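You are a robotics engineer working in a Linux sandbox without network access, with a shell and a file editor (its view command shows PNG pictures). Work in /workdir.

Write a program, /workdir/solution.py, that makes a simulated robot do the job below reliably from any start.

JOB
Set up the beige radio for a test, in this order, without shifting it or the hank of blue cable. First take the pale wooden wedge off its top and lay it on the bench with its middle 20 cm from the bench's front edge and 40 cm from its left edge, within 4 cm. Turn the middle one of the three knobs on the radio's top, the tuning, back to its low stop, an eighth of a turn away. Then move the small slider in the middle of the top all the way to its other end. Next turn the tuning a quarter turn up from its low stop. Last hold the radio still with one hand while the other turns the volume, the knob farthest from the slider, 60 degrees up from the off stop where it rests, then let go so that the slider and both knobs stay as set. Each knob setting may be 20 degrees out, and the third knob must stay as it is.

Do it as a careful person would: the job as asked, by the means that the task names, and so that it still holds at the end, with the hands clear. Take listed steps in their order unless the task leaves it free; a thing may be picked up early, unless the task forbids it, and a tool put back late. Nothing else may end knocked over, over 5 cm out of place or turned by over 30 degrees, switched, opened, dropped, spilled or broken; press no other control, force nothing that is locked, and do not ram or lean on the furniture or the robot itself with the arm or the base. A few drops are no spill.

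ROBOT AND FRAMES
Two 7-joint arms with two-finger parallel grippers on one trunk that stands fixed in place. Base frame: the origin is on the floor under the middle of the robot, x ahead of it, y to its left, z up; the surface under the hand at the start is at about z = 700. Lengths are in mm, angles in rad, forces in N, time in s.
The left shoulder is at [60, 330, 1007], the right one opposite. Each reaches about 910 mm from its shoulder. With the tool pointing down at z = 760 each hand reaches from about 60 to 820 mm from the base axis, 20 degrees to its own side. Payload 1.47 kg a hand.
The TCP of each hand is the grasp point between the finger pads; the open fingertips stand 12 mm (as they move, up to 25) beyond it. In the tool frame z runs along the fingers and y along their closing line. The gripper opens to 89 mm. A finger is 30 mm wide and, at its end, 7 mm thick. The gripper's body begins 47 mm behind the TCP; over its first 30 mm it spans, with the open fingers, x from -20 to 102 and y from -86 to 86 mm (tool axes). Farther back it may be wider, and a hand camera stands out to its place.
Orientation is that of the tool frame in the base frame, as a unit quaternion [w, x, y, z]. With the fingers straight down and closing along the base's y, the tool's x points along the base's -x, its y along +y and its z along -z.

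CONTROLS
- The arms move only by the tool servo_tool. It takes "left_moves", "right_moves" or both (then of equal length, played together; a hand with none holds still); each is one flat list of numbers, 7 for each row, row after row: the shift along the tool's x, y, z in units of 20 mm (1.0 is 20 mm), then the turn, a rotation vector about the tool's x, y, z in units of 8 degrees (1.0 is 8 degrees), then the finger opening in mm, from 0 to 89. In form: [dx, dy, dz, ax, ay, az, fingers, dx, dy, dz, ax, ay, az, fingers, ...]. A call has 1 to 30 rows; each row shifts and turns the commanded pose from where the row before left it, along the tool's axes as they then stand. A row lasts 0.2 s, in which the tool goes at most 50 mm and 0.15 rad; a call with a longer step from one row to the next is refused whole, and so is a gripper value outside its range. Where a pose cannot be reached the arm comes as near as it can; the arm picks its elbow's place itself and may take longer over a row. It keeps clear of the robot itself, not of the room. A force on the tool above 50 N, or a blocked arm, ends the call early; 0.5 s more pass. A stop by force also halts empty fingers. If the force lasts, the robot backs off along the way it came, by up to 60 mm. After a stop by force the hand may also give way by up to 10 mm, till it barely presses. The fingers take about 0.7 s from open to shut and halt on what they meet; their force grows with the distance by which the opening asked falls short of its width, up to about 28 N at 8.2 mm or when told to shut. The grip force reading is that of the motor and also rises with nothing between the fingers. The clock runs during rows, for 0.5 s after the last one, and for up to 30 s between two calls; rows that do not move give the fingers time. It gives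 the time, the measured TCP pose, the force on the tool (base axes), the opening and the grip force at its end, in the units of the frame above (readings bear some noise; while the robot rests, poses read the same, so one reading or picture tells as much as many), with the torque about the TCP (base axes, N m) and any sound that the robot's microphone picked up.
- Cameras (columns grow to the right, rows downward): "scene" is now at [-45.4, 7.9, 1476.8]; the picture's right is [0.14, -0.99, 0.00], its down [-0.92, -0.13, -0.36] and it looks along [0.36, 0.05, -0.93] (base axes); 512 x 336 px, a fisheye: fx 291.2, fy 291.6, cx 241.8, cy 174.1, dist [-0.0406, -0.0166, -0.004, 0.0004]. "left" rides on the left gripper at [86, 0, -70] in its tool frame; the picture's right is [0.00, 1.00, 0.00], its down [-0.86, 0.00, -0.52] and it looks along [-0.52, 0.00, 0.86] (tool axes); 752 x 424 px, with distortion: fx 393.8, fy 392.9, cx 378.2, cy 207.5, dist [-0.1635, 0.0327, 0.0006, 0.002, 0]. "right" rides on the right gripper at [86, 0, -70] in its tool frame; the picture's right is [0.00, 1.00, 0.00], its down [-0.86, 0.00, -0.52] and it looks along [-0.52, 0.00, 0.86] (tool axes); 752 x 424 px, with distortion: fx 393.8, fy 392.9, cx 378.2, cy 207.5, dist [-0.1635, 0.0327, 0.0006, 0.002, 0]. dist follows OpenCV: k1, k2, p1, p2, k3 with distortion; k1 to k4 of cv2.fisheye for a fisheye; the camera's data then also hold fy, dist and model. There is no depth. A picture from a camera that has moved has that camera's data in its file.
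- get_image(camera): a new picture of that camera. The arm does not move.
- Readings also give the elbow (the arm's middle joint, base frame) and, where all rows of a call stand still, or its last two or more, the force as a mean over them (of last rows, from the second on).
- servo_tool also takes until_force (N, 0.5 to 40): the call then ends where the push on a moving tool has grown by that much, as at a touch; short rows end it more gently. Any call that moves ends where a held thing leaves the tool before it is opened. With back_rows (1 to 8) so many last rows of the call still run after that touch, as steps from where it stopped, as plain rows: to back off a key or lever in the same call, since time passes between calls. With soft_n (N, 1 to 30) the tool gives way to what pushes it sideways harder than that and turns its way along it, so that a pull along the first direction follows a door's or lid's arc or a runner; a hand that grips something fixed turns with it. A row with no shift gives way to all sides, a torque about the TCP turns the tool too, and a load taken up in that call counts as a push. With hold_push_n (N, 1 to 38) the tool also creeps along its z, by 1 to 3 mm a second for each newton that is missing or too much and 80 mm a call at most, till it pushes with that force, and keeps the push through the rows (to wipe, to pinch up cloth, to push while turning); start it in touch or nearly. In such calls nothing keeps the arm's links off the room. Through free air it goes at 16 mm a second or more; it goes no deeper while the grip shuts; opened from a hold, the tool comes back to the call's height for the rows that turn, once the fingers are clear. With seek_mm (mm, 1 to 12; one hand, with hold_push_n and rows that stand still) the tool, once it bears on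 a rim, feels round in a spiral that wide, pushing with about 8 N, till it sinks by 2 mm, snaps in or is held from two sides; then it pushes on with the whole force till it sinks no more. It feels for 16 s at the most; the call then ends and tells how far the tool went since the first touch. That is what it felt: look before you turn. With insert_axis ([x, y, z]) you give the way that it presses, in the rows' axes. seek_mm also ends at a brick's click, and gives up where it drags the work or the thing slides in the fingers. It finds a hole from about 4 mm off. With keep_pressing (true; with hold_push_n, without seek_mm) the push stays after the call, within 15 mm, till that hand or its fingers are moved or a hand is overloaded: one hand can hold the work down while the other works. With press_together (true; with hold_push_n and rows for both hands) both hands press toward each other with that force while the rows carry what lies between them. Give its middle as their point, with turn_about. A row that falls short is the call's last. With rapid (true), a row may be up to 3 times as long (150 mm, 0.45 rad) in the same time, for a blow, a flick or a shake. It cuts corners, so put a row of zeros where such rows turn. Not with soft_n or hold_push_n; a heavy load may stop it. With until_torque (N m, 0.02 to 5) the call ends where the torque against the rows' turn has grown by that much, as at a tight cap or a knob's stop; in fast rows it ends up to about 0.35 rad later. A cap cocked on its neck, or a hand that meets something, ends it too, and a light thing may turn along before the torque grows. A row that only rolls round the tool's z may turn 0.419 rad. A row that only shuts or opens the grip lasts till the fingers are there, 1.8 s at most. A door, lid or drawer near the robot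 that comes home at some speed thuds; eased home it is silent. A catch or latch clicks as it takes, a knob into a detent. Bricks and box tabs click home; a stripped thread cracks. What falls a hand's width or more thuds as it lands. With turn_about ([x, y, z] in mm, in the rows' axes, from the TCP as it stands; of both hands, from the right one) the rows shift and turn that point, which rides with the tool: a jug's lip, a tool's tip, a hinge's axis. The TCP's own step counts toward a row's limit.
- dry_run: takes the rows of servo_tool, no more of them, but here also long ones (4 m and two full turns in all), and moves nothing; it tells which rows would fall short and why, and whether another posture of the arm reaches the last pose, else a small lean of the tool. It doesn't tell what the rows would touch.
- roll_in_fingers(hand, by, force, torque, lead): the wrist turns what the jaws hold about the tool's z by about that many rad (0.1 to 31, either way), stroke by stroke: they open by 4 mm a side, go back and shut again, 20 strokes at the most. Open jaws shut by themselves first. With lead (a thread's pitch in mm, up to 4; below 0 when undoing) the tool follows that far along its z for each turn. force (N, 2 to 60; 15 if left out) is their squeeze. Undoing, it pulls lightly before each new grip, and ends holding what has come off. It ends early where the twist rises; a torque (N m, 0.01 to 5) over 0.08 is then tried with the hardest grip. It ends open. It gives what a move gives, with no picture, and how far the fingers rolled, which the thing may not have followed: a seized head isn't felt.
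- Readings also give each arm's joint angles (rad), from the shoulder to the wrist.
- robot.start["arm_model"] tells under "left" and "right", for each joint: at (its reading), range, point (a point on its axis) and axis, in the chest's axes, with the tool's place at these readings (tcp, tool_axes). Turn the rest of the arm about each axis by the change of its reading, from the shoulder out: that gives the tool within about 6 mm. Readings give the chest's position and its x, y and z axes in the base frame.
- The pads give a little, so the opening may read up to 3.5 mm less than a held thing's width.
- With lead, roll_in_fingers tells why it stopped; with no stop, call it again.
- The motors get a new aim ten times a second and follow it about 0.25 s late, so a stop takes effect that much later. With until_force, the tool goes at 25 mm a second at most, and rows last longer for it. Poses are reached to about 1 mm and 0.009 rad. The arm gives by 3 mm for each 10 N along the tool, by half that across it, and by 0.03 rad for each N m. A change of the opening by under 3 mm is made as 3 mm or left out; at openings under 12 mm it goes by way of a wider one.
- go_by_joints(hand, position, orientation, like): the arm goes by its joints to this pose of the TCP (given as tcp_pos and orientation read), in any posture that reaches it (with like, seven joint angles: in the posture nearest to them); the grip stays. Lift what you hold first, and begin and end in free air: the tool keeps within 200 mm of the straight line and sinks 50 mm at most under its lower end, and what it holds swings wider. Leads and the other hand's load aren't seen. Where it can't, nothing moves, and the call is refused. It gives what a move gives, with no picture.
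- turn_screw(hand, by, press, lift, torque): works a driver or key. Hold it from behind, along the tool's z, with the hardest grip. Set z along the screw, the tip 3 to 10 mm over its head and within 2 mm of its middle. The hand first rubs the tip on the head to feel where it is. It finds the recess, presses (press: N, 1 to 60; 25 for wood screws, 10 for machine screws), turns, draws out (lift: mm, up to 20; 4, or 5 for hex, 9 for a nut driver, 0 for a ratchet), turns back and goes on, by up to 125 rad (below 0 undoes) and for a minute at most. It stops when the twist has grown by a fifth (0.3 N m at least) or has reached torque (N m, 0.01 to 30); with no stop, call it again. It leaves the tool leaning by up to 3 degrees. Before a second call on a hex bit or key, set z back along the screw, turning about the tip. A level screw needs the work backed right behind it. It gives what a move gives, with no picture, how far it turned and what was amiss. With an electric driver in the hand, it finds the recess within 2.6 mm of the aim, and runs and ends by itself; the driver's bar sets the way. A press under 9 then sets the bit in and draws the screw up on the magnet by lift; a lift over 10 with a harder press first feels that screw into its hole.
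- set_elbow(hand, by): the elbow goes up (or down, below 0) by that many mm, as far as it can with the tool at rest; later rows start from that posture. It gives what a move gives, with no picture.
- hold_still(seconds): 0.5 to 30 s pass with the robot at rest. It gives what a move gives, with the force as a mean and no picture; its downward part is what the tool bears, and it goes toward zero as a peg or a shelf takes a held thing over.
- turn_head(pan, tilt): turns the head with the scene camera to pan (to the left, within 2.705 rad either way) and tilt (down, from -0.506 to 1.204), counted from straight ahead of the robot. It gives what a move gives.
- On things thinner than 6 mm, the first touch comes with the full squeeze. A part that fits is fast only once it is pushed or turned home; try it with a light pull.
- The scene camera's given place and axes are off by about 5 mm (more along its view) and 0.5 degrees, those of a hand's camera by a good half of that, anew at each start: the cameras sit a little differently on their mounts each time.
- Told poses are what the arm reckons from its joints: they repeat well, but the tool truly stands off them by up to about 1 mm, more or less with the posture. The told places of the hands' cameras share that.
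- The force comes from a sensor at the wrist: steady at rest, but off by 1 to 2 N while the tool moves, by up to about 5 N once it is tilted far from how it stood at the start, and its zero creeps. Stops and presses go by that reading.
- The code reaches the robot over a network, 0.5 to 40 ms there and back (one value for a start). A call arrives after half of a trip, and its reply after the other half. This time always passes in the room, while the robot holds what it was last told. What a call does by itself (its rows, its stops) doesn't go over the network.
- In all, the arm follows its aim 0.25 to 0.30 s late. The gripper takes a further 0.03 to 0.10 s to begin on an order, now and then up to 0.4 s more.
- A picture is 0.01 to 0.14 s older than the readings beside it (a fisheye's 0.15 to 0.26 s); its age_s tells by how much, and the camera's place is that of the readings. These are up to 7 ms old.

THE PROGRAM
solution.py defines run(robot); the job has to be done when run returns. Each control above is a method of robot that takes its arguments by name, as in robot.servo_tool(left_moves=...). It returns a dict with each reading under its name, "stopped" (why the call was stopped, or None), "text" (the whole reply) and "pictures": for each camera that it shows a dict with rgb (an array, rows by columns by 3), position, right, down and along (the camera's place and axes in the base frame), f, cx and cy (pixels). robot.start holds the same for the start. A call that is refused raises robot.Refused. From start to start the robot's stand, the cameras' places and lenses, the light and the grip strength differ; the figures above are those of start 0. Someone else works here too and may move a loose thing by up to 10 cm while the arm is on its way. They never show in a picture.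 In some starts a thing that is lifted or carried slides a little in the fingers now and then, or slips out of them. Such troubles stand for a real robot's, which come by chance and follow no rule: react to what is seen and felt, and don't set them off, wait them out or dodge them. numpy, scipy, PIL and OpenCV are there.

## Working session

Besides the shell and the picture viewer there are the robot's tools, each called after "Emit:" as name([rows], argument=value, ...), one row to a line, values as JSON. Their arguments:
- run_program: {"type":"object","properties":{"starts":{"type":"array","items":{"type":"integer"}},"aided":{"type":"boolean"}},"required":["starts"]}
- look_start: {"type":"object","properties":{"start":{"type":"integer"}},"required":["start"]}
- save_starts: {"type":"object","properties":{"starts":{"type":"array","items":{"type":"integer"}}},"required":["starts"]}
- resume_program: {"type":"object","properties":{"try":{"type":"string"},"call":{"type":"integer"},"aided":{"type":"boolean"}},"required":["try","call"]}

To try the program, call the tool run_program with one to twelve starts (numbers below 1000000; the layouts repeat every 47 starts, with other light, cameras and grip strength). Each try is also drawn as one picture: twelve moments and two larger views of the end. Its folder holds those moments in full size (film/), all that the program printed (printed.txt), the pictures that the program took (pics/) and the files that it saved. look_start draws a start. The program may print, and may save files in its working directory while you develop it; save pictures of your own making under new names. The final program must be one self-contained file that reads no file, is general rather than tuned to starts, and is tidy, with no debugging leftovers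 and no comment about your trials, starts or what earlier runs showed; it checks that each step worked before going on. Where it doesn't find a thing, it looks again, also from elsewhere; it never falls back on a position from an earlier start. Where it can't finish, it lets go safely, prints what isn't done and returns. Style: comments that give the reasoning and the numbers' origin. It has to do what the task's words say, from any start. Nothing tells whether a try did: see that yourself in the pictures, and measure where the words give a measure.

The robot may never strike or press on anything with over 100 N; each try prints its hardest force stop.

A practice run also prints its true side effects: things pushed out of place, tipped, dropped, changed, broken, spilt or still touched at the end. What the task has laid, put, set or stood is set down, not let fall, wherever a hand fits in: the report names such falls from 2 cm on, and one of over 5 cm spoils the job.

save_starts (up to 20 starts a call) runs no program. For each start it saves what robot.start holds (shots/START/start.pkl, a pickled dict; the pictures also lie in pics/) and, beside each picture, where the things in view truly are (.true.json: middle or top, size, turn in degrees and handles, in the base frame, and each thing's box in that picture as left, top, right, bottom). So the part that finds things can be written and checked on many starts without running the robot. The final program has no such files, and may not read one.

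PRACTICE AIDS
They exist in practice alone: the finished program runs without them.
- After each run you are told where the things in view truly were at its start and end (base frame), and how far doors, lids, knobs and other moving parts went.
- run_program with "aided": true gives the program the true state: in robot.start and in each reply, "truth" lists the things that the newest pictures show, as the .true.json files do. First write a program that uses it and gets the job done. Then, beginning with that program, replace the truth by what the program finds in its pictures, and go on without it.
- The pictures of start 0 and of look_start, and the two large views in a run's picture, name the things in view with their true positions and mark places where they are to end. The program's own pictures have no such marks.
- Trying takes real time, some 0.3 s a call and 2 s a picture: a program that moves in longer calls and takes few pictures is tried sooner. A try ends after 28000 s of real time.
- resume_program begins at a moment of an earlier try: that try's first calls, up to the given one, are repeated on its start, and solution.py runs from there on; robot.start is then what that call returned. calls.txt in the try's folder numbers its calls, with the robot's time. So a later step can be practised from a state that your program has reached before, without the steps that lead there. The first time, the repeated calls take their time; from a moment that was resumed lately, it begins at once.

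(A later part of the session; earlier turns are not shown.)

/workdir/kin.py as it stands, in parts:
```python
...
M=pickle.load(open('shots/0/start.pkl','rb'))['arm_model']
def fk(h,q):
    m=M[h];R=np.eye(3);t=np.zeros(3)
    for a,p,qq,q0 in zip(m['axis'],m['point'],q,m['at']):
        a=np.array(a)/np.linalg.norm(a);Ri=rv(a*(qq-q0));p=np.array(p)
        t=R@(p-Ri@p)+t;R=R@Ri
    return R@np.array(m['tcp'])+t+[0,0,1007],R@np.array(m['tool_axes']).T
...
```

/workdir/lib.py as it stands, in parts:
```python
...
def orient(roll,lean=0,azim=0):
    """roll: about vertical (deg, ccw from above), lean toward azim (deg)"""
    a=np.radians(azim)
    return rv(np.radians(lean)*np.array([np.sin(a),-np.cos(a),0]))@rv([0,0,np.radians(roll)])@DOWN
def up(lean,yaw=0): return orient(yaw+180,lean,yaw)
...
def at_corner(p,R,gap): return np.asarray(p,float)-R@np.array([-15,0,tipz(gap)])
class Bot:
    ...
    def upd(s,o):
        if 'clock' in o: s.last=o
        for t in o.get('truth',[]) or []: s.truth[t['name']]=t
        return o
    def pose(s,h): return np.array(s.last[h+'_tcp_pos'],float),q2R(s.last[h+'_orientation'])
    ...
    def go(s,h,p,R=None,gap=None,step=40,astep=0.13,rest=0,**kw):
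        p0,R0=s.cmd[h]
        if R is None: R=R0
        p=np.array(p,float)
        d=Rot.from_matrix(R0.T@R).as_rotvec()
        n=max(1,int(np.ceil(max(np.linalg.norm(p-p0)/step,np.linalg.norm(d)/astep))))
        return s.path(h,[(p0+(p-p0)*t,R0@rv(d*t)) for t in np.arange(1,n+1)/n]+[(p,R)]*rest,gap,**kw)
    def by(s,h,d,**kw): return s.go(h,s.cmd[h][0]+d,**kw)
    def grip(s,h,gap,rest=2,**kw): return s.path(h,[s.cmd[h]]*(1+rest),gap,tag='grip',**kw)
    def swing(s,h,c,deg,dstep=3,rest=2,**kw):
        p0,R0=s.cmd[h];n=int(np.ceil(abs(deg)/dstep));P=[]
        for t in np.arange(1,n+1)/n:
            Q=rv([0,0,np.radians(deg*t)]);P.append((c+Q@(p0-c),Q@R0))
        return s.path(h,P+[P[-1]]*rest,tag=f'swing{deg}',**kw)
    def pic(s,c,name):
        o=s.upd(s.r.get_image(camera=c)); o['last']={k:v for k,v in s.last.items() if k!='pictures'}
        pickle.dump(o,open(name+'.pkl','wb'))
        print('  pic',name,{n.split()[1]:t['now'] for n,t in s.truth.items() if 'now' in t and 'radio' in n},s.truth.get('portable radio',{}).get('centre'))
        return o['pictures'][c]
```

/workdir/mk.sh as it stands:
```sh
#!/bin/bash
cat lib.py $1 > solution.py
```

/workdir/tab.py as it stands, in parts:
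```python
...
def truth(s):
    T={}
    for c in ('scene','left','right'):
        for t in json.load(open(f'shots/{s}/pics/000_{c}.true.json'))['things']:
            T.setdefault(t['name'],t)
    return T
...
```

```bash
cd /workdir; cat > e4.py <<'EOF'
def strokes(b,k,total,name):
    h='right';L=45
    n=int(np.ceil(abs(total)/24));s=total/n
    a0=67.5+s/2   # cw total -> azimuth falls
    R=up(L,a0)
    b.go(h,at_corner(k+[0,0,25],R,14),R,gap=21,rest=2)
    b.go(h,at_corner(k+[0,0,2.5],R,14),R,step=3,until_force=2.5,rest=2); b.pic(h,name+'in')
    for i in range(n):
        b.grip(h,10.5)
        b.swing(h,k,-s,dstep=2.5)
        b.grip(h,21); b.pic(h,f'{name}{i}')
        if i<n-1: b.swing(h,k,s,dstep=6)
    b.by(h,[0,0,30]); b.pic(h,name+'out')
def run(robot):
    b=Bot(robot)
    k=np.array(b.truth['radio tuning knob']['centre']); w=np.array(b.truth['pale wooden wedge']['centre'])
    k[2]=800;k[0]-=0.3;w[2]=800
    b.go('left',[400,380,1050],orient(0))
    h='right'
    b.go(h,k+[-150,0,200],orient(-90,20,10))
    b.go(h,k+[-80,50,120],up(35),gap=68)
    R=up(60)
    b.go(h,at_corner(w+[-2,0,30],R,56),R,rest=2); b.pic(h,'w0')
    b.go(h,at_corner(w+[-2,0,1.2],R,56),R,step=3,until_force=2,rest=2); b.pic(h,'w1')
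    b.grip(h,60);b.grip(h,51); b.pic(h,'w2')
    b.by(h,[-5,0,5],step=3); b.by(h,[-25,0,8],step=8);b.pic(h,'w3')
    b.by(h,[-90,0,0],step=25)
    g=np.array([k[0]-181,k[1]+137,700]);R=up(60,25)
    b.go(h,at_corner(g+[0,0,12],R,56),R,step=25);print(b.last['right_joint angles'],b.last['right_elbow'])
    b.by(h,[0,0,-16],step=2,until_force=2); b.pic(h,'w4')
    b.grip(h,75); b.by(h,[0,0,60]); b.pic(h,'w5'); b.pic('scene','w6')
    b.go(h,k+[-120,0,100],up(45,45),gap=21)
    strokes(b,k,-47,'t')
    s=np.array(b.truth['radio mode slider']['centre']);s[2]=800
    R=up(40,0)
    b.go(h,at_corner(s+[0,16,30],R,0),R,gap=0,rest=2)
    b.go(h,at_corner(s+[0,16,1.5],R,0),R,step=3,until_force=2,rest=2); b.pic(h,'s0')
    for i in range(10):
        b.by(h,[0,-2,0],step=1,rest=2); 
        if i>0: b.pic(h,f's{i+1}')
    b.by(h,[0,6,0]);b.by(h,[0,0,30])
    strokes(b,k,90,'u')
    R=up(35,-20)
    b.go('left',w+[-200,150,200],orient(-90,20,-20),gap=30)
    b.go('left',at_corner(w+[-24,15,40],R,30),R,rest=2)
    b.by('left',[0,0,-45],step=3,until_force=2)
    for i in range(3): b.by('left',[0.25,-0.1,-1],rest=3)
    strokes(b,k+[0,-23,0],60,'v')
    print(b.last['text'])
    b.by('left',[0,0,60]);b.pic('scene','end')
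EOF
./mk.sh e4.py
```

```text
(no output)
```

Emit:
run_program(starts=[3], aided=true)

```text
start 3: the program ran to its end; ended at 142 s after 111 calls; force stops 0; side effects: none; picture: runs/006_start3/film.png
truly, at the start (base frame, mm): pale wooden wedge middle [816.0, 50.0, 806.0], turned -90.0 degrees; repair bench top top [765.0, -152.0, 700.0], turned -90.0 degrees; radio tuning knob middle [791.0, -67.0, 806.0], turned to 45.0 degrees (shut 0.0, open 270.0); radio mode slider middle [790.0, -5.0, 803.0], slid to 0.0 (shut 0.0, open 12.0); portable radio middle [815.0, -4.0, 756.0], turned -90.0 degrees; radio volume knob middle [791.0, -90.0, 806.0], turned to 0.0 degrees (shut 0.0, open 270.0)
truly, at the end (base frame, mm): pale wooden wedge middle [611.0, 73.0, 706.0], turned -65.0 degrees; repair bench top top [765.0, -152.0, 700.0], turned -90.0 degrees; radio tuning knob middle [791.0, -67.0, 806.0], turned to 45.0 degrees (shut 0.0, open 270.0); radio mode slider middle [790.0, -5.0, 803.0], slid to 0.0 (shut 0.0, open 12.0); portable radio middle [815.0, -4.0, 756.0], turned -90.0 degrees; radio volume knob middle [791.0, -90.0, 806.0], turned to 0.0 degrees (shut 0.0, open 270.0); radio tone knob middle [791.0, -44.0, 806.0], turned to 0.0 degrees (shut 0.0, open 270.0); amplifier board middle [806.0, -203.0, 766.0], turned -90.0 degrees; blue amplifier lead middle [851.0, -191.0, 754.0]; blue cable hank middle [883.0, 56.0, 762.0], turned -90.0 degrees; three-inch woofer middle [849.0, -256.0, 767.0], turned -78.0 degrees; small transformer middle [918.0, -207.0, 763.0], turned -132.0 degrees; terminal tag middle [814.0, -282.0, 751.0], turned -40.0 degrees; square speaker box middle [855.0, -247.0, 726.0], turned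 -90.0 degrees; red crocodile clip middle [932.0, -246.0, 753.0], turned 118.0 degrees; small dusty driver middle [1001.0, -139.0, 775.0], turned -130.0 degrees
truly, parts that move: radio tuning knob turns from 0 (shut) to 270 (open) degrees: 45 at the start, 45 to 45 on the way, 45 at the end; radio mode slider slides from 0 (shut) to 12 (open) mm: 0 at the start, 0 to 0 on the way, 0 at the end; radio volume knob turns from 0 (shut) to 270 (open) degrees: 0 at the start, 0 to 0 on the way, 0 at the end; radio tone knob turns from 0 (shut) to 270 (open) degrees: 0 at the start, 0 to 0 on the way, 0 at the end; left bench drawer slides from 0 (shut) to 280 (open) mm: 0 at the start, 0 to 0 on the way, 0 at the end; right bench drawer slides from 0 (shut) to 280 (open) mm: 0 at the start, 0 to 0 on the way, 0 at the end
[-0.08, 0.1, -0.01] gap 10.8 0.1 stop None 
swing-20.0 r t=130.6 p [740.7 -83.  853.3] err [-46.23  12.92  22.57] ang [ -0.12   0.47 -37.62] F [1.2, 0.48, -0.06] T [-0.06, 0.11, -0.02] gap 10.8 0.0 stop None 
grip r t=131.9 p [740.9 -83.5 853.4] err [-46.03  12.42  22.67] ang [ -0.12   0.47 -37.62] F [1.26, 0.52, -0.08] T [-0.04, 0.14, 0.0] gap 20.7 0.2 stop None 
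  pic v1 {'tuning': 45.0, 'mode': 0.0, 'volume': 0.0, 'tone': 0.0} [815.0, -4.0, 756.0]
swing20.0 r t=133.7 p [741.5 -85.7 852.5] err [-47.68  11.15  21.77] ang [ -0.15   0.35 -37.72] F [1.12, 1.1, -0.22] T [-0.09, 0.11, 0.0] gap 20.7 0.0 stop None 
grip r t=135.1 p [741.4 -85.6 853.4] err [-47.78  11.25  22.67] ang [ -0.15   0.35 -37.72] F [1.09, 0.94, -0.19] T [-0.08, 0.11, 0.0] gap 10.8 0.1 stop None 
swing-20.0 r t=137.7 p [740.9 -83.  853.4] err [-46.03  12.92  22.67] ang [ -0.16   0.32 -37.67] F [1.19, 0.51, -0.03] T [-0.07, 0.16, -0.01] gap 10.8 0.1 stop None 
grip r t=139.0 p [740.9 -83.  853.4] err [-46.03  12.92  22.67] ang [ -0.16   0.32 -37.67] F [1.21, 0.63, 0.17] T [-0.08, 0.16, -0.02] gap 20.7 0.0 stop None 
  pic v2 {'tuning': 45.0, 'mode': 0.0, 'volume': 0.0, 'tone': 0.0} [815.0, -4.0, 756.0]
 r t=139.8 p [740.6 -83.1 882.1] err [-46.33  12.82  21.37] ang [ -0.23   0.46 -37.68] F [1.1, 0.6, -0.1] T [-0.05, 0.12, -0.01] gap 20.7 0.0 stop None 
  pic vout {'tuning': 45.0, 'mode': 0.0, 'volume': 0.0, 'tone': 0.0} [815.0, -4.0, 756.0]
clock: 139.8
left_tcp_pos: [554.8, 248.9, 984.5]
left_orientation: [0.1, 0.451, 0.885, 0.048]
left_force: [0.3, -0.1, -0.5]
left_wrist_torque: [0.0, 0.04, 0.0]
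left_finger_gap: 29.6
left_finger_force: 0.2
left_joint angles: [2.238, -1.646, -0.962, 2.002, -1.59, 2.042, -3.061]
left_elbow: [276.0, 535.0, 1015.0]
right_tcp_pos: [740.6, -83.1, 882.1]
right_orientation: [-0.066, 0.912, 0.159, 0.373]
right_force: [1.1, 0.6, -0.1]
right_wrist_torque: [-0.05, 0.12, -0.01]
right_finger_gap: 20.7
right_finger_force: 0.0
right_joint angles: [0.845, 1.162, -1.234, 1.234, -1.485, -0.834, 2.248]
right_elbow: [280.1, -157.1, 1108.0]
right joints allow a turn about the tool's z of: [0.698, -6.109]
chest position: [0.1, -0.1, 1006.9]
chest axes: [[1.0, 0.0, 0.0], [0.0, 1.0, 0.0], [0.0, 0.0, 1.0]]
head pan, tilt: [0.099, 0.695]
 l t=141.6 p [ 524.3  276.7 1027. ] err [-266.72  211.37  146.22] ang [-51.95  23.02 134.1 ] F [0.2, -0.2, -0.5] T [0.0, 0.01, -0.01] gap 29.6 0.0 stop None 
  pic end {'tuning': 45.0, 'mode': 0.0, 'volume': 0.0, 'tone': 0.0} [815.0, -4.0, 756.0]
```

```bash
cd /workdir; head -30 runs/006_start3/printed.txt | cut -c1-260
```

```text
 l t=2.0 p [ 399.9  379.9 1049.7] err [-0.1 -0.1 -0.3] ang [-0.11  0.11  0.  ] F [0.2, -0.3, 0.2] T [0.03, 0.03, 0.01] gap 88.7 0.1 stop None 
 r t=5.3 p [640.5 -66.2 999.4] err [-0.2  0.8 -0.6] ang [-0.01  0.06  0.25] F [0.1, 0.0, -0.2] T [0.0, 0.01, 0.01] gap 88.7 0.0 stop None 
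 r t=8.4 p [710.9 -16.1 920.3] err [0.2 0.9 0.3] ang [-0.07  0.09 -0.14] F [0.9, -0.3, 0.4] T [0.03, 0.14, 0.03] gap 68.0 0.0 stop None 
 r t=10.2 p [802.6  50.7 853.4] err [-0.22  0.7  -0.38] ang [-0.06 -0.    0.1 ] F [1.95, 0.45, 0.68] T [0.0, 0.12, 0.0] gap 68.0 0.1 stop None 
  pic w0 {'tuning': 45.0, 'mode': 0.0, 'volume': 0.0, 'tone': 0.0} [815.0, -4.0, 756.0]
 r t=13.2 p [802.5  51.  824.5] err [-0.32  1.   -0.48] ang [-0.06 -0.    0.1 ] F [1.12, -0.1, 0.17] T [0.0, 0.11, 0.01] gap 68.0 0.1 stop None 
  pic w1 {'tuning': 45.0, 'mode': 0.0, 'volume': 0.0, 'tone': 0.0} [815.0, -4.0, 756.0]
grip r t=14.6 p [802.5  51.  824.5] err [-0.32  1.   -0.48] ang [-0.06 -0.    0.1 ] F [1.11, -0.05, 0.18] T [0.0, 0.11, 0.02] gap 60.0 0.0 stop None 
grip r t=16.0 p [802.4  51.  824.6] err [-0.42  1.   -0.38] ang [-0.06  0.1   0.1 ] F [1.08, -0.04, 0.28] T [0.0, 0.11, 0.02] gap 58.0 23.4 stop None 
  pic w2 {'tuning': 45.0, 'mode': 0.0, 'volume': 0.0, 'tone': 0.0} [815.0, -4.0, 756.0]
 r t=17.1 p [797.6  50.6 828.9] err [-0.22  0.6  -1.08] ang [-0.06  0.1   0.1 ] F [1.3, 0.0, 0.1] T [0.0, 0.13, 0.0] gap 58.0 23.7 stop None 
 r t=18.5 p [771.5  51.1 837.3] err [-1.32  1.1  -0.68] ang [-0.06  0.1   0.1 ] F [0.7, 0.1, 0.2] T [-0.01, 0.1, -0.02] gap 58.0 23.4 stop None 
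  pic w3 {'tuning': 45.0, 'mode': 0.0, 'volume': 0.0, 'tone': 0.0} [815.0, -4.0, 756.0]
 r t=20.1 p [682.4  50.1 837.4] err [-0.42  0.1  -0.58] ang [-0.   0.1  0. ] F [1.1, 0.2, 0.4] T [0.0, 0.14, -0.02] gap 58.0 23.8 stop None 
 r t=21.8 p [598.2  66.7 736.1] err [-1.36  1.43  0.32] ang [ 0.33 -0.04 -0.14] F [1.5, 1.2, -0.1] T [-0.08, 0.12, -0.05] gap 58.0 23.1 stop None 
[1.199, 1.138, -0.576, 1.944, 0.164, -0.752, 0.578] [190.2, -74.9, 1090.1]
 r t=23.9 p [599.   66.4 725. ] err [-0.56  1.13  5.22] ang [ 0.15  0.08 -0.11] F [1.4, 1.0, 0.4] T [-0.05, 0.07, 0.0] gap 58.0 23.2 stop stopped in row 8 (right hand): the force on the tool changed by as much as was asked; the commanded pose now lies on the r
  pic w4 {'tuning': 45.0, 'mode': 0.0, 'volume': 0.0, 'tone': 0.0} [815.0, -4.0, 756.0]
grip r t=25.3 p [599.   66.4 725. ] err [0. 0. 0.] ang [0. 0. 0.] F [1.32, 0.78, -0.06] T [-0.04, 0.08, -0.01] gap 75.2 0.1 stop None 
 r t=26.3 p [598.3  65.7 784.1] err [-0.7 -0.7 -0.9] ang [-0.08  0.08  0.11] F [1.5, 0.9, -0.2] T [-0.05, 0.08, -0.02] gap 75.2 0.0 stop None 
  pic w5 {'tuning': 45.0, 'mode': 0.0, 'volume': 0.0, 'tone': 0.0} [815.0, -4.0, 756.0]
  pic w6 {'tuning': 45.0, 'mode': 0.0, 'volume': 0.0, 'tone': 0.0} [815.0, -4.0, 756.0]
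 r t=28.3 p [671.  -66.8 899.9] err [ 0.3  0.2 -0.1] ang [ 0.05 -0.17 -0.07] F [1.0, 1.2, -0.2] T [-0.12, 0.09, -0.02] gap 20.7 0.0 stop None 
 r t=29.9 p [738.3 -70.5 872.2] err [-48.45   2.3   18.97] ang [-0.05  0.03 -4.62] F [1.0, 1.1, -0.5] T [-0.08, 0.08, 0.01] gap 20.7 0.2 stop None 
 r t=32.4 p [738.5 -70.5 850.5] err [-48.25   2.3   19.77] ang [-0.05  0.03 -4.62] F [1.01, 0.91, -0.15] T [-0.09, 0.1, 0.02] gap 20.7 0.0 stop None 
  pic tin {'tuning': 45.0, 'mode': 0.0, 'volume': 0.0, 'tone': 0.0} [815.0, -4.0, 756.0]
grip r t=33.8 p [738.5 -70.5 850.5] err [-48.25   2.3   19.77] ang [-0.05  0.03 -4.62] F [0.98, 0.88, -0.12] T [-0.07, 0.1, 0.03] gap 10.8 0.0 stop None 
swing23.5 r t=36.8 p [731.8 -70.1 848.2] err [-57.59   3.79  17.47] ang [  0.06  -0.17 -23.68] F [0.98, 1.1, -0.61] T [-0.05, 0.06, 0.02] gap 10.8 0.0 stop None 
grip r t=38.1 p [731.8 -70.1 848.2] err [-57.59   3.79  17.47] ang [  0.06  -0.17 -23.68] F [0.97, 1.1, -0.62] T [-0.06, 0.06, 0.02] gap 20.7 0.0 stop None 
  pic t0 {'tuning': 45.0, 'mode': 0.0, 'volume': 0.0, 'tone': 0.0} [815.0, -4.0, 756.0]
```

```bash
cd /workdir; cat > t.py <<'EOF'
from kin import *
def ik2(h,p,R,q0):
    m=M[h];lo,hi=np.array(m['range']).T;q0=np.array(q0,float)
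    def f(q):
        pp,RR=fk(h,q); return np.r_[pp-p,200*Rot.from_matrix(R.T@RR).as_rotvec(),0.05*(q-q0),0.1*q[4]]
    r=least_squares(f,q0,bounds=(lo,hi)); return r.x,round(np.linalg.norm(r.fun[:6]),1)
for k in ([791,-67,803],[691,-17,803],[691,-67,803],[741,-117,803]):
    k=np.array(k,float);print(k)
    for L in (35,45):
      for a in (56,79): print(' knob',L,a,*ik2('right',at_corner(k,up(L,a),14),up(L,a),[-0.2, 1.0, 0.65, 1.35, 0.1, 0.45, -1.15]))
    Q=[0.9, 0.9, -0.6, 1.5, 0.45, 0.3, 0.2]
    print(' look',*ik2('right',k+[-40,50,80],up(30),Q))
    print(' slider',*ik2('right',at_corner(k+[0,70,0],up(35),0),up(35),Q))
    for L in (45,60):
        print(' wedge',L,*ik2('right',at_corner(k+[23,117,0],up(L),58),up(L),Q))
        print(' place',L,*ik2('right',at_corner(k+[-181,137,-100],up(L,25),58),up(L,25),Q))
    for R,q7 in ((orient(-20,30,-20),-2.6),(up(30,-20),0.5)):
        print(' hold',*ik2('left',k+[0,130,28],R,[0.4,-1,0,1.2,0,0.6,q7]))
EOF
python3 t.py
```

```text
[791. -67. 803.]
 knob 35 56 [-0.04  1.02  0.51  1.2   0.02  0.54 -0.85] 0.0
 knob 35 79 [-0.02  1.25  0.61  0.73  0.    1.   -1.25] 0.0
 knob 45 56 [-0.22  1.06  0.71  1.37  0.05  0.33 -1.  ] 0.0
 knob 45 79 [-0.17  1.26  0.78  0.91  0.03  0.87 -1.36] 0.0
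 look [ 0.79  0.85 -0.47  1.31  0.15  0.58  0.45] 0.0
 slider [ 0.74  1.08 -0.47  1.1   0.14  0.49  0.52] 0.0
 wedge 45 [ 0.8   1.28 -0.61  0.88  0.12  0.42  0.69] 0.0
 place 45 [ 0.96  0.94 -0.33  1.9   0.09 -0.4   0.33] 0.0
 wedge 60 [ 1.01  1.37 -0.92  1.13  0.16  0.08  0.94] 0.0
 place 60 [ 1.12  1.13 -0.47  1.92  0.22 -0.77  0.45] 0.0
 hold [ 0.28  0.92  0.1   1.27 -0.15  0.43 -3.05] 0.0
 hold [ 0.33  0.92  0.03  1.27 -0.04  0.43  0.03] 0.0
[691. -17. 803.]
 knob 35 56 [-0.05  0.77  0.55  1.7   0.05  0.26 -0.75] 0.0
 knob 35 79 [-0.18  0.91  0.71  1.5   0.02  0.59 -1.16] 0.0
 knob 45 56 [-0.26  0.86  0.77  1.82  0.06  0.04 -0.9 ] 0.0
 knob 45 79 [-0.36  1.01  0.9   1.58  0.04  0.48 -1.29] 0.0
 look [ 1.13  0.69 -0.63  1.66  0.12  0.48  0.6 ] 0.0
 slider [ 1.06  0.9  -0.6   1.51  0.14  0.36  0.66] 0.0
 wedge 45 [ 1.15  1.1  -0.74  1.35  0.13  0.29  0.82] 0.0
 place 45 [ 1.39  0.93 -0.54  2.06  0.2  -0.4   0.55] 0.0
 wedge 60 [ 1.37  1.31 -1.03  1.49  0.19  0.05  1.05] 0.0
 place 60 [ 1.58  1.18 -0.67  2.07  0.4  -0.69  0.66] 0.0
 hold [ 0.23  0.58  0.09  1.89 -0.15  0.16 -3.05] 0.0
 hold [ 0.28  0.57  0.05  1.89 -0.06  0.15  0.02] 0.0
[691. -67. 803.]
 knob 35 56 [-0.2   0.74  0.62  1.78  0.05  0.26 -0.84] 0.0
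 knob 35 79 [-0.3   0.88  0.75  1.57  0.02  0.61 -1.24] 0.0
 knob 45 56 [-0.42  0.85  0.85  1.89  0.06  0.06 -0.99] 0.0
 knob 45 79 [-0.48  1.    0.93  1.64  0.04  0.52 -1.36] 0.0
 look [ 1.1   0.6  -0.64  1.8   0.12  0.4   0.53] 0.0
 slider [ 1.03  0.81 -0.59  1.66  0.14  0.26  0.58] 0.0
 wedge 45 [ 1.15  1.01 -0.73  1.54  0.15  0.17  0.74] 0.0
 place 45 [ 1.29  0.86 -0.47  2.2   0.18 -0.53  0.46] 0.0
 wedge 60 [ 1.37  1.24 -0.99  1.66  0.22 -0.09  0.96] 0.0
 place 60 [ 1.42  1.09 -0.54  2.19  0.37 -0.86  0.55] 0.0
 hold [ 0.42  0.62 -0.02  1.81 -0.07  0.19 -3.02] 0.0
 hold [ 0.42  0.62 -0.03  1.81 -0.07  0.19  0.12] 0.0
[ 741. -117.  803.]
 knob 35 56 [-0.26  0.84  0.62  1.59  0.04  0.4  -0.93] 0.0
 knob 35 79 [-0.29  0.99  0.7   1.31  0.02  0.78 -1.31] 0.0
 knob 45 56 [-0.46  0.94  0.83  1.7   0.05  0.22 -1.07] 0.0
 knob 45 79 [-0.45  1.08  0.87  1.38  0.04  0.7  -1.42] 0.0
 look [ 0.88  0.63 -0.53  1.71  0.14  0.4   0.4 ] 0.0
 slider [ 0.83  0.84 -0.49  1.56  0.14  0.27  0.46] 0.0
 wedge 45 [ 0.95  1.02 -0.64  1.45  0.14  0.14  0.62] 0.0
 place 45 [ 0.98  0.83 -0.33  2.18  0.08 -0.58  0.33] 0.0
 wedge 60 [ 1.17  1.21 -0.9   1.58  0.22 -0.16  0.83] 0.0
 place 60 [ 1.12  1.05 -0.43  2.17  0.21 -0.96  0.43] 0.0
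 hold [ 0.47  0.82 -0.04  1.45 -0.07  0.35 -2.98] 0.0
 hold [ 0.47  0.82 -0.04  1.45 -0.06  0.35  0.16] 0.0
```

```bash
cd /workdir; cat >> lib.py <<'EOF'
    def jump(s,h,p,R,like):
        x,y,z,w=Rot.from_matrix(R).as_quat()
        o=s.upd(s.r.go_by_joints(hand=h,position=[float(v) for v in p],orientation=[float(v) for v in (w,x,y,z)],like=like))
        s.cmd[h]=(np.array(p,float),R)
        print('jump',h,o['clock'],s.pose(h)[0]-p,o[h+'_joint angles'],o['stopped'])
QK=[-0.2, 0.9, 0.65, 1.5, 0.05, 0.4, -1.05]
QL=[1.0, 0.8, -0.6, 1.5, 0.14, 0.4, 0.55]
QH=[0.35,0.7,0,1.6,0,0.3,0.1]
EOF
python3 - <<'EOF'
s=open('/workdir/e4.py').read()
s=s.replace("""    b.go(h,k+[-150,0,200],orient(-90,20,10))
    b.go(h,k+[-80,50,120],up(35),gap=68)
""","""    b.jump(h,k+[-80,50,150],up(35),QL); b.grip(h,68)
""").replace("b.go(h,k+[-120,0,100],up(45,45),gap=21)","b.go(h,k+[-160,50,100]);b.jump(h,k+[-40,0,100],up(40,60),QK)").replace("L=45","L=40")
s=s.replace("    R=up(40,0)\n","    R=up(35,0); b.by(h,[0,0,30]); b.jump(h,s+[-30,16,90],R,QL)\n")
s=s.replace("b.by(h,[0,0,30])\n    strokes(b,k,90","b.by(h,[0,0,60]);b.jump(h,k+[-40,0,100],up(40,60),QK)\n    strokes(b,k,90")
s=s.replace("b.go('left',w+[-200,150,200],orient(-90,20,-20),gap=30)","b.jump('left',w+[-100,80,150],R,QH);b.grip('left',30)")
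s=s.replace("b.pic(h,name+'in')","b.pic(h,name+'in');print(b.last['right_joint angles'])")
open('/workdir/e4.py','w').write(s)
EOF
./mk.sh e4.py
```

```text
(no output)
```

Emit:
run_program(starts=[3], aided=true)

```text
start 3: the program ran to its end; ended at 150 s after 116 calls; force stops 0; side effects: none; picture: runs/007_start3/film.png
truly, at the start (base frame, mm): pale wooden wedge middle [816.0, 50.0, 806.0], turned -90.0 degrees; repair bench top top [765.0, -152.0, 700.0], turned -90.0 degrees; radio tuning knob middle [791.0, -67.0, 806.0], turned to 45.0 degrees (shut 0.0, open 270.0); radio mode slider middle [790.0, -5.0, 803.0], slid to 0.0 (shut 0.0, open 12.0); portable radio middle [815.0, -4.0, 756.0], turned -90.0 degrees; radio volume knob middle [791.0, -90.0, 806.0], turned to 0.0 degrees (shut 0.0, open 270.0)
truly, at the end (base frame, mm): pale wooden wedge middle [611.0, 72.0, 706.0], turned -65.0 degrees; repair bench top top [765.0, -152.0, 700.0], turned -90.0 degrees; radio tuning knob middle [790.0, -67.0, 806.0], turned to 89.6 degrees (shut 0.0, open 270.0); radio mode slider middle [789.0, -17.0, 803.0], slid to 12.0 (shut 0.0, open 12.0); portable radio middle [814.0, -5.0, 756.0], turned -90.0 degrees; radio volume knob middle [790.0, -90.0, 806.0], turned to 60.8 degrees (shut 0.0, open 270.0); radio tone knob middle [790.0, -44.0, 806.0], turned to 1.7 degrees (shut 0.0, open 270.0); blue cable hank middle [882.0, 56.0, 762.0], turned -90.0 degrees; amplifier board middle [806.0, -203.0, 766.0], turned -90.0 degrees; blue amplifier lead middle [851.0, -191.0, 754.0]; three-inch woofer middle [849.0, -256.0, 767.0], turned -78.0 degrees; small transformer middle [918.0, -207.0, 763.0], turned -132.0 degrees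; square speaker box middle [855.0, -247.0, 726.0], turned -90.0 degrees; small dusty driver middle [1001.0, -139.0, 775.0], turned -130.0 degrees; red crocodile clip middle [932.0, -246.0, 753.0], turned 118.0 degrees; new four-inch woofer middle [760.0, 250.0, 724.0], turned -90.0 degrees
truly, parts that move: radio tuning knob turns from 0 (shut) to 270 (open) degrees: 45 at the start, -0 to 90.1 on the way, 89.6 at the end; radio mode slider slides from 0 (shut) to 12 (open) mm: 0 at the start, 0 to 12 on the way, 12 at the end; radio volume knob turns from 0 (shut) to 270 (open) degrees: 0 at the start, 0 to 60.8 on the way, 60.8 at the end; radio tone knob turns from 0 (shut) to 270 (open) degrees: 0 at the start, 0 to 1.7 on the way, 1.7 at the end; left bench drawer slides from 0 (shut) to 280 (open) mm: 0 at the start, 0 to 0 on the way, 0 at the end; right bench drawer slides from 0 (shut) to 280 (open) mm: 0 at the start, 0 to 0 on the way, 0 at the end
.07 -0.57] F [1.37, 1.61, -0.67] T [-0.11, 0.08, 0.05] gap 14.8 14.1 stop None 
swing-20.0 r t=140.0 p [787.6 -93.7 831.3] err [-0.67  0.12  0.07] ang [ 0.09 -0.41 -0.6 ] F [1.97, 0.82, -0.27] T [-0.11, 0.1, 0.03] gap 14.8 14.3 stop None 
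grip r t=141.4 p [787.5 -93.6 831.5] err [-0.77  0.22  0.27] ang [ 0.15 -0.37 -0.47] F [1.19, 1.04, -0.41] T [-0.09, 0.1, 0.03] gap 20.7 0.1 stop None 
  pic v1 {'tuning': 89.6, 'mode': 12.0, 'volume': 40.1, 'tone': 1.7} [814.0, -5.0, 756.0]
swing20.0 r t=143.2 p [788.6 -93.8 830.5] err [-1.12  0.62 -0.73] ang [ 0.03 -0.13 -0.68] F [0.64, 1.47, -0.61] T [-0.09, 0.07, 0.04] gap 20.7 0.1 stop None 
grip r t=144.5 p [788.7 -94.2 830.8] err [-1.02  0.22 -0.43] ang [-0.09 -0.24 -0.12] F [1.13, 1.23, -0.61] T [-0.1, 0.08, 0.04] gap 15.2 14.0 stop None 
swing-20.0 r t=147.1 p [787.7 -93.7 830.8] err [-0.57  0.12 -0.43] ang [ 0.12 -0.31 -0.4 ] F [2.16, 0.78, -0.43] T [-0.06, 0.09, 0.03] gap 15.2 14.1 stop None 
grip r t=148.5 p [787.6 -93.8 831. ] err [-0.67  0.02 -0.23] ang [ 0.12 -0.31 -0.4 ] F [1.25, 1.11, -0.53] T [-0.1, 0.1, 0.03] gap 20.7 0.1 stop None 
  pic v2 {'tuning': 89.6, 'mode': 12.0, 'volume': 60.8, 'tone': 1.7} [814.0, -5.0, 756.0]
 r t=149.4 p [787.3 -94.  861.1] err [-0.97 -0.18 -0.13] ang [ 0.03 -0.24 -0.29] F [0.9, 1.2, -0.4] T [-0.09, 0.07, 0.01] gap 20.7 0.1 stop None 
  pic vout {'tuning': 89.6, 'mode': 12.0, 'volume': 60.8, 'tone': 1.7} [814.0, -5.0, 756.0]
clock: 149.4
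left_tcp_pos: [791.9, 64.9, 828.7]
left_orientation: [0.053, 0.939, -0.167, 0.296]
left_force: [-0.6, 0.4, 4.0]
left_wrist_torque: [-0.02, -0.01, -0.02]
left_finger_gap: 29.6
left_finger_force: 0.4
left_joint angles: [0.272, 0.904, 0.091, 1.363, -0.173, 0.267, 0.106]
left_elbow: [312.0, 255.1, 1146.9]
right_tcp_pos: [787.3, -94.0, 861.1]
right_orientation: [-0.163, 0.824, 0.45, 0.302]
right_force: [0.9, 1.2, -0.4]
right_wrist_torque: [-0.09, 0.07, 0.01]
right_finger_gap: 20.7
right_finger_force: 0.1
right_joint angles: [-0.194, 0.963, 0.634, 1.328, 0.065, 0.483, -0.969]
right_elbow: [326.0, -351.0, 1139.8]
right joints allow a turn about the tool's z of: [4.538, -2.618]
chest position: [-0.0, -0.1, 1006.9]
chest axes: [[1.0, 0.0, 0.0002], [0.0, 1.0, 0.0], [-0.0002, 0.0, 1.0]]
head pan, tilt: [0.099, 0.695]
 l t=150.4 p [791.1  64.8 885.7] err [-0.85 -0.   -0.3 ] ang [-0.13 -0.09 -0.03] F [0.4, -0.3, -0.6] T [-0.02, 0.0, -0.01] gap 29.6 0.0 stop None 
  pic end {'tuning': 89.6, 'mode': 12.0, 'volume': 60.8, 'tone': 1.7} [814.0, -5.0, 756.0]
```

```bash
cd /workdir; cat > short.sh <<'EOF'
#!/bin/bash
sed -e "s/stop None//; s/stop stopped in row \([0-9]*\).*/STOP \1/; s/'//g; s/, /,/g; s/  */ /g; s/ang \[[^]]*\]//; s/ p \[[^]]*\]//" $1 | cut -c1-200
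EOF
chmod +x short.sh; ./short.sh runs/007_start3/printed.txt | sed -n '20,150p' | grep -v '^left\|^right\|^chest\|^head'
```

```text
 r t=25.2 err [-1.2 -0.5 -0.8]  F [1.4,0.6,-0.3] T [-0.03,0.07,0.01] gap 75.2 0.1 
 pic w5 {tuning: 45.0,mode: 0.0,volume: 0.0,tone: 0.0} [815.0,-4.0,756.0]
 pic w6 {tuning: 45.0,mode: 0.0,volume: 0.0,tone: 0.0} [815.0,-4.0,756.0]
 r t=27.4 err [-0.7 0.5 0.1]  F [1.3,0.8,0.0] T [-0.06,0.09,-0.03] gap 75.2 0.0 
jump right 30.5 [-0.2 0.5 0.2] [-0.201,0.812,0.653,1.475,0.126,0.487,-0.977] None
 r t=32.6 err [-0.45 0.14 -0.23]  F [1.11,1.01,-0.44] T [-0.09,0.08,0.01] gap 20.7 0.1 
 r t=35.2 err [-0.05 -0.16 -0.13]  F [0.65,1.12,-0.34] T [-0.1,0.06,0.0] gap 20.7 0.1 
 pic tin {tuning: 45.0,mode: 0.0,volume: 0.0,tone: 0.0} [815.0,-4.0,756.0]
[-0.106,1.012,0.571,1.299,0.093,0.426,-0.949]
grip r t=36.6 err [ 0.75 -0.36 0.07]  F [0.78,0.32,-0.11] T [-0.12,0.08,0.0] gap 14.8 12.5 
swing23.5 r t=39.6 err [ 0.54 -0.55 0.17]  F [0.28,-1.22,-0.59] T [-0.14,0.09,0.02] gap 14.8 12.3 
grip r t=40.9 err [ 0.44 -0.35 0.37]  F [0.52,0.98,-0.62] T [-0.11,0.06,0.03] gap 20.3 0.0 
 pic t0 {tuning: 21.9,mode: 0.0,volume: 0.0,tone: 0.0} [815.0,-4.0,756.0]
swing-23.5 r t=42.7 err [ 0.05 -0.36 0.17]  F [0.87,1.0,-0.16] T [-0.1,0.07,0.0] gap 20.3 0.2 
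grip r t=44.1 err [ 0.45 -0.76 0.47]  F [1.2,0.81,-0.1] T [-0.11,0.08,0.02] gap 14.1 9.4 
swing23.5 r t=47.1 err [ 0.24 -0.45 0.47]  F [-0.06,0.11,-0.58] T [-0.14,0.06,0.0] gap 14.1 9.6 
grip r t=48.4 err [ 0.44 0.15 -0.33]  F [0.44,1.23,-0.74] T [-0.08,0.03,0.02] gap 20.7 0.1 
 pic t1 {tuning: -0.0,mode: 0.0,volume: 0.0,tone: 0.0} [815.0,-4.0,756.0]
 r t=49.4 err [ 0.34 -0.55 0.67]  F [0.7,1.2,-0.3] T [-0.11,0.07,0.03] gap 20.7 0.0 
 pic tout {tuning: -0.0,mode: 0.0,volume: 0.0,tone: 0.0} [815.0,-4.0,756.0]
 r t=51.0 err [ 0.54 0.05 -0.83]  F [0.4,1.2,-0.5] T [-0.08,0.04,0.02] gap 20.7 0.0 
jump right 53.8 [-0.2 -0.2 -0.5] [0.808,0.89,-0.461,1.269,0.045,0.508,0.567] None
 r t=55.9 err [0.2 0.2 0.06]  F [0.84,0.08,0.26] T [0.0,0.12,0.0] gap 0.0 19.8 
 r t=58.9 err [0.3 0.6 1.06]  F [0.58,-0.13,0.15] T [0.01,0.09,0.01] gap 0.0 19.6 
 pic s0 {tuning: -0.0,mode: 0.0,volume: 0.0,tone: 0.0} [815.0,-4.0,756.0]
 r t=60.3 err [0.4 0.6 1.06]  F [0.82,-0.03,0.35] T [-0.01,0.15,0.0] gap 0.0 19.5 
 r t=61.6 err [0.8 0. 1.06]  F [0.76,-0.08,0.3] T [0.01,0.12,0.01] gap 0.0 19.5 
 pic s2 {tuning: -0.0,mode: 0.0,volume: 0.0,tone: 0.0} [815.0,-4.0,756.0]
 r t=63.0 err [-0.2 0. 0.96]  F [0.79,0.09,0.17] T [0.0,0.13,0.0] gap 0.0 19.8 
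 pic s3 {tuning: 0.0,mode: 0.1,volume: 0.0,tone: 0.0} [815.0,-4.0,756.0]
 r t=64.4 err [-0.1 0.4 0.86]  F [0.64,1.58,0.19] T [0.04,0.15,-0.01] gap 0.0 19.5 
 pic s4 {tuning: 0.0,mode: 1.4,volume: 0.0,tone: 0.0} [815.0,-4.0,756.0]
 r t=65.8 err [-0.3 0.6 1.06]  F [0.14,1.43,0.34] T [0.03,0.15,0.0] gap 0.0 19.4 
 pic s5 {tuning: 0.0,mode: 3.3,volume: 0.0,tone: 0.0} [815.0,-4.0,756.0]
 r t=67.2 err [-0.2 0.9 1.16]  F [-0.02,1.47,0.16] T [0.03,0.13,0.0] gap 0.0 19.9 
 pic s6 {tuning: 0.0,mode: 5.0,volume: 0.0,tone: 0.0} [815.0,-4.0,756.0]
 r t=68.6 err [0. 0.3 1.06]  F [-0.13,1.45,-0.11] T [0.03,0.12,-0.01] gap 0.0 19.6 
 pic s7 {tuning: 0.0,mode: 7.5,volume: 0.0,tone: 0.0} [815.0,-4.0,756.0]
 r t=70.0 err [-0.1 0.4 1.06]  F [-0.09,1.45,-0.12] T [0.04,0.13,0.0] gap 0.0 19.3 
 pic s8 {tuning: 0.0,mode: 9.3,volume: 0.0,tone: 0.0} [815.0,-4.0,756.0]
 r t=71.4 err [0.1 0.8 1.16]  F [0.15,1.42,0.15] T [0.03,0.16,0.0] gap 0.0 19.4 
 pic s9 {tuning: 0.0,mode: 11.0,volume: 0.0,tone: 0.0} [815.0,-4.0,756.0]
 r t=72.8 err [0. 1.6 1.16]  F [1.26,3.08,0.01] T [0.08,0.13,0.01] gap 0.0 19.8 
 pic s10 {tuning: 0.0,mode: 12.0,volume: 0.0,tone: 0.0} [815.0,-4.0,756.0]
 r t=73.6 err [0.1 0. 0.86]  F [0.9,0.2,0.2] T [-0.02,0.13,-0.01] gap 0.0 19.3 
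 r t=74.5 err [-0.2 0. -0.14]  F [0.6,-0.4,-0.2] T [0.06,0.08,0.04] gap 0.0 19.4 
jump right 76.9 [0. 0.6 0.3] [-0.215,0.82,0.672,1.473,0.096,0.487,-0.953] None
 r t=78.5 err [-0.32 -0.06 0.57]  F [0.78,1.33,-0.81] T [-0.1,0.07,0.04] gap 20.7 0.1 
 r t=81.1 err [-0.12 0.34 -0.13]  F [0.72,1.44,-0.63] T [-0.11,0.09,0.06] gap 20.7 0.2 
 pic uin {tuning: 0.0,mode: 12.0,volume: 0.0,tone: 0.0} [815.0,-4.0,756.0]
[-0.11,1.237,0.707,0.862,0.005,0.906,-1.293]
grip r t=82.5 err [ 0.08 0.24 -0.13]  F [1.0,1.43,-0.53] T [-0.12,0.08,0.04] gap 14.8 14.7 
swing-22.5 r t=85.2 err [ 0.72 -0.03 0.17]  F [1.56,0.78,-0.45] T [-0.09,0.11,0.03] gap 14.8 14.0 
grip r t=86.6 err [ 0.82 -0.03 0.17]  F [1.2,1.12,-0.5] T [-0.09,0.11,0.03] gap 20.3 0.1 
 pic u0 {tuning: 22.4,mode: 12.0,volume: 0.0,tone: 0.0} [815.0,-4.0,756.0]
swing22.5 r t=88.4 err [ 0.08 0.54 -0.13]  F [0.65,1.52,-0.64] T [-0.11,0.08,0.04] gap 20.3 0.0 
grip r t=89.8 err [ 0.28 0.34 -0.13]  F [1.04,1.59,-0.58] T [-0.12,0.07,0.04] gap 15.2 14.6 
swing-22.5 r t=92.5 err [ 0.42 0.27 -0.33]  F [1.5,0.88,-0.28] T [-0.1,0.09,0.02] gap 15.2 14.0 
grip r t=93.9 err [-0.38 -0.13 -0.23]  F [1.21,1.21,-0.41] T [-0.1,0.11,0.03] gap 20.7 0.1 
 pic u1 {tuning: 44.9,mode: 12.0,volume: 0.0,tone: 0.0} [815.0,-4.0,756.0]
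swing22.5 r t=95.7 err [ 0.08 0.54 -0.23]  F [0.42,1.5,-0.55] T [-0.1,0.07,0.04] gap 20.7 0.1 
grip r t=97.0 err [ 0.18 0.44 -0.13]  F [0.92,1.39,-0.58] T [-0.09,0.07,0.04] gap 14.8 12.4 
swing-22.5 r t=99.8 err [ 0.12 0.47 -0.13]  F [3.79,1.68,-0.44] T [-0.07,0.03,-0.01] gap 14.8 12.2 
grip r t=101.2 err [ 0.02 0.07 -0.03]  F [1.59,1.4,-0.58] T [-0.11,0.09,0.01] gap 20.3 0.1 
 pic u2 {tuning: 67.6,mode: 12.0,volume: 0.0,tone: 1.7} [814.0,-4.0,756.0]
swing22.5 r t=103.0 err [-0.72 0.24 0.57]  F [0.68,1.51,-0.75] T [-0.09,0.08,0.05] gap 20.3 0.0 
grip r t=104.3 err [-0.52 0.14 0.67]  F [0.95,1.48,-0.66] T [-0.11,0.06,0.02] gap 13.7 9.5 
swing-22.5 r t=107.1 err [-0.28 -0.03 0.47]  F [1.46,1.15,-0.45] T [-0.09,0.08,0.01] gap 13.7 9.4 
grip r t=108.5 err [-0.28 -0.03 0.47]  F [1.04,1.22,-0.46] T [-0.1,0.07,0.0] gap 20.3 0.1 
 pic u3 {tuning: 90.1,mode: 12.0,volume: 0.0,tone: 1.7} [814.0,-5.0,756.0]
 r t=109.4 err [-0.28 0.07 -0.13]  F [0.9,1.5,-0.3] T [-0.14,0.08,-0.01] gap 20.3 0.0 
 pic uout {tuning: 90.1,mode: 12.0,volume: 0.0,tone: 1.7} [814.0,-5.0,756.0]
jump left 113.5 [ 0. -0.5 0.2] [0.103,0.412,0.204,1.819,-0.096,0.314,-0.005] None
grip l t=115.3 err [ 0.2 -0.2 -0.1]  F [0.28,-0.11,-0.31] T [-0.02,0.01,-0.01] gap 29.6 0.0 
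 l t=117.0 err [-0.07 -0.43 -0.08]  F [0.79,-0.26,-0.45] T [-0.02,0.01,-0.02] gap 29.6 0.0 
 l t=120.7 err [ 0.93 -0.53 5.22]  F [0.3,-0.1,0.0] T [-0.04,-0.03,-0.03] gap 29.6 0.1 STOP 15
 l t=122.1 err [-0.25 0.1 0.9 ]  F [0.06,-0.08,1.25] T [-0.03,-0.06,-0.03] gap 29.6 0.2 
 l t=123.5 err [-0.5 0.2 1.9]  F [-0.47,0.06,2.94] T [0.02,-0.02,0.0] gap 29.6 0.6 
 l t=124.8 err [-0.25 0.2 2.9 ]  F [-1.55,0.32,4.07] T [0.03,0.01,0.0] gap 29.6 0.5 
 r t=126.4 err [-0.92 0.12 -0.43]  F [0.43,1.37,-0.61] T [-0.11,0.07,0.04] gap 20.3 0.0 
 r t=128.9 err [-0.32 0.22 -0.73]  F [0.71,1.51,-0.68] T [-0.12,0.07,0.05] gap 20.3 0.0 
 pic vin {tuning: 90.1,mode: 12.0,volume: 0.0,tone: 1.7} [814.0,-5.0,756.0]
[-0.175,1.206,0.721,0.946,0.009,0.874,-1.3]
grip r t=130.3 err [-0.42 0.22 -0.63]  F [1.32,1.67,-0.61] T [-0.1,0.12,0.05] gap 15.2 14.8 
swing-20.0 r t=132.9 err [-0.37 0.12 -0.63]  F [2.23,0.87,-0.47] T [-0.09,0.08,0.01] gap 15.2 14.4 
grip r t=134.3 err [-0.87 0.62 -0.33]  F [1.26,1.22,-0.51] T [-0.09,0.1,0.02] gap 20.7 0.2 
 pic v0 {tuning: 89.6,mode: 12.0,volume: 20.0,tone: 1.7} [814.0,-5.0,756.0]
swing20.0 r t=136.1 err [-0.72 0.42 -0.03]  F [0.82,1.56,-0.61] T [-0.11,0.08,0.05] gap 20.7 0.0 
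grip r t=137.4 err [-0.82 0.42 -0.03]  F [1.37,1.61,-0.67] T [-0.11,0.08,0.05] gap 14.8 14.1 
swing-20.0 r t=140.0 err [-0.67 0.12 0.07]  F [1.97,0.82,-0.27] T [-0.11,0.1,0.03] gap 14.8 14.3 
grip r t=141.4 err [-0.77 0.22 0.27]  F [1.19,1.04,-0.41] T [-0.09,0.1,0.03] gap 20.7 0.1 
 pic v1 {tuning: 89.6,mode: 12.0,volume: 40.1,tone: 1.7} [814.0,-5.0,756.0]
swing20.0 r t=143.2 err [-1.12 0.62 -0.73]  F [0.64,1.47,-0.61] T [-0.09,0.07,0.04] gap 20.7 0.1 
grip r t=144.5 err [-1.02 0.22 -0.43]  F [1.13,1.23,-0.61] T [-0.1,0.08,0.04] gap 15.2 14.0 
swing-20.0 r t=147.1 err [-0.57 0.12 -0.43]  F [2.16,0.78,-0.43] T [-0.06,0.09,0.03] gap 15.2 14.1 
grip r t=148.5 err [-0.67 0.02 -0.23]  F [1.25,1.11,-0.53] T [-0.1,0.1,0.03] gap 20.7 0.1 
 pic v2 {tuning: 89.6,mode: 12.0,volume: 60.8,tone: 1.7} [814.0,-5.0,756.0]
 r t=149.4 err [-0.97 -0.18 -0.13]  F [0.9,1.2,-0.4] T [-0.09,0.07,0.01] gap 20.7 0.1 
 pic vout {tuning: 89.6,mode: 12.0,volume: 60.8,tone: 1.7} [814.0,-5.0,756.0]
clock: 149.4
 l t=150.4 err [-0.85 -0. -0.3 ]  F [0.4,-0.3,-0.6] T [-0.02,0.0,-0.01] gap 29.6 0.0 
 pic end {tuning: 89.6,mode: 12.0,volume: 60.8,tone: 1.7} [814.0,-5.0,756.0]
```

```bash
cd /workdir; df -h . | tail -1; cat > e5.py <<'EOF'
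CAM=np.array([86,0,-70.]);VIEW=np.array([-.5165,0,.8563])
def eye(C,R,d): return C-R@(CAM+d*VIEW)
def run(robot):
    b=Bot(robot);h='right'
    def show(tag): print(tag,{n:(t['centre'],t.get('yaw'),t.get('tilt')) for n,t in b.truth.items() if n in('pale wooden wedge','portable radio','blue cable hank')})
    def pic(c,n): b.pic(c,n);show(n)
    show('start')
    b.go('left',[430,380,1120],orient(0,-12,0));pic('left','bench')
    b.go(h,[480,-60,1100],orient(0));pic(h,'survey')
    k=np.array(b.truth['radio tuning knob']['centre']);k[2]=800;k[0]-=.3
    C=k+[20,30,0]
    R=orient(0,8,10);b.go(h,eye(C,R,250),R,rest=1);pic(h,'v0')
    R=up(40,70);b.jump(h,eye(C,R,220),R,QK);pic(h,'v1')
    R=up(62,60);b.jump(h,eye(C,R,230),R,QK);pic(h,'v2')
    R=up(60,0);b.jump(h,eye(C,R,230),R,QL);pic(h,'v3')
    R=up(32,0);b.jump(h,eye(C+[0,20,0],R,240),R,QL);pic(h,'v4')
    w=np.array(b.truth['pale wooden wedge']['centre']);w[2]=800
    R=up(55);b.go(h,at_corner(w+[-2,0,50],R,58),R,rest=1);pic(h,'w0')
    w=np.array(b.truth['pale wooden wedge']['centre']);w[2]=800
    b.go(h,at_corner(w+[-2,0,20],R,58),R,gap=68,rest=1);pic(h,'w1')
    w=np.array(b.truth['pale wooden wedge']['centre']);w[2]=800
    b.go(h,at_corner(w+[-2,0,1.5],R,58),R,step=3,until_force=2,rest=2)
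    b.grip(h,60);b.grip(h,45);pic(h,'w2')
    b.by(h,[-5,0,5],step=3); b.by(h,[-25,0,8],step=8)
    b.by(h,[-70,0,0],step=25);pic(h,'w3')
    g=np.array([k[0]-181,k[1]+137,700]);R=up(55,25)
    b.go(h,at_corner(g+[0,0,12],R,58),R,step=25)
    b.by(h,[0,0,-16],step=2,until_force=2)
    b.grip(h,75); b.by(h,[0,0,60]);
    R=up(35,25);b.go(h,eye(g,R,260),R,gap=89);pic(h,'w5')
    R=up(45,70);b.go(h,k+[-160,50,120]);b.jump(h,eye(k,R,190),R,QK);pic(h,'k0')
    b.go(h,at_corner(k+[0,0,30],R,14),R,gap=22,rest=1);pic(h,'k1')
    b.by(h,[0,0,50],gap=89)
    R=up(35,0);b.jump(h,eye(k+[0,50,0],R,180),R,QL);pic(h,'s0')
EOF
./mk.sh e5.py
```

```text
/dev/vda        252G  1.7G   80G   3% /
```

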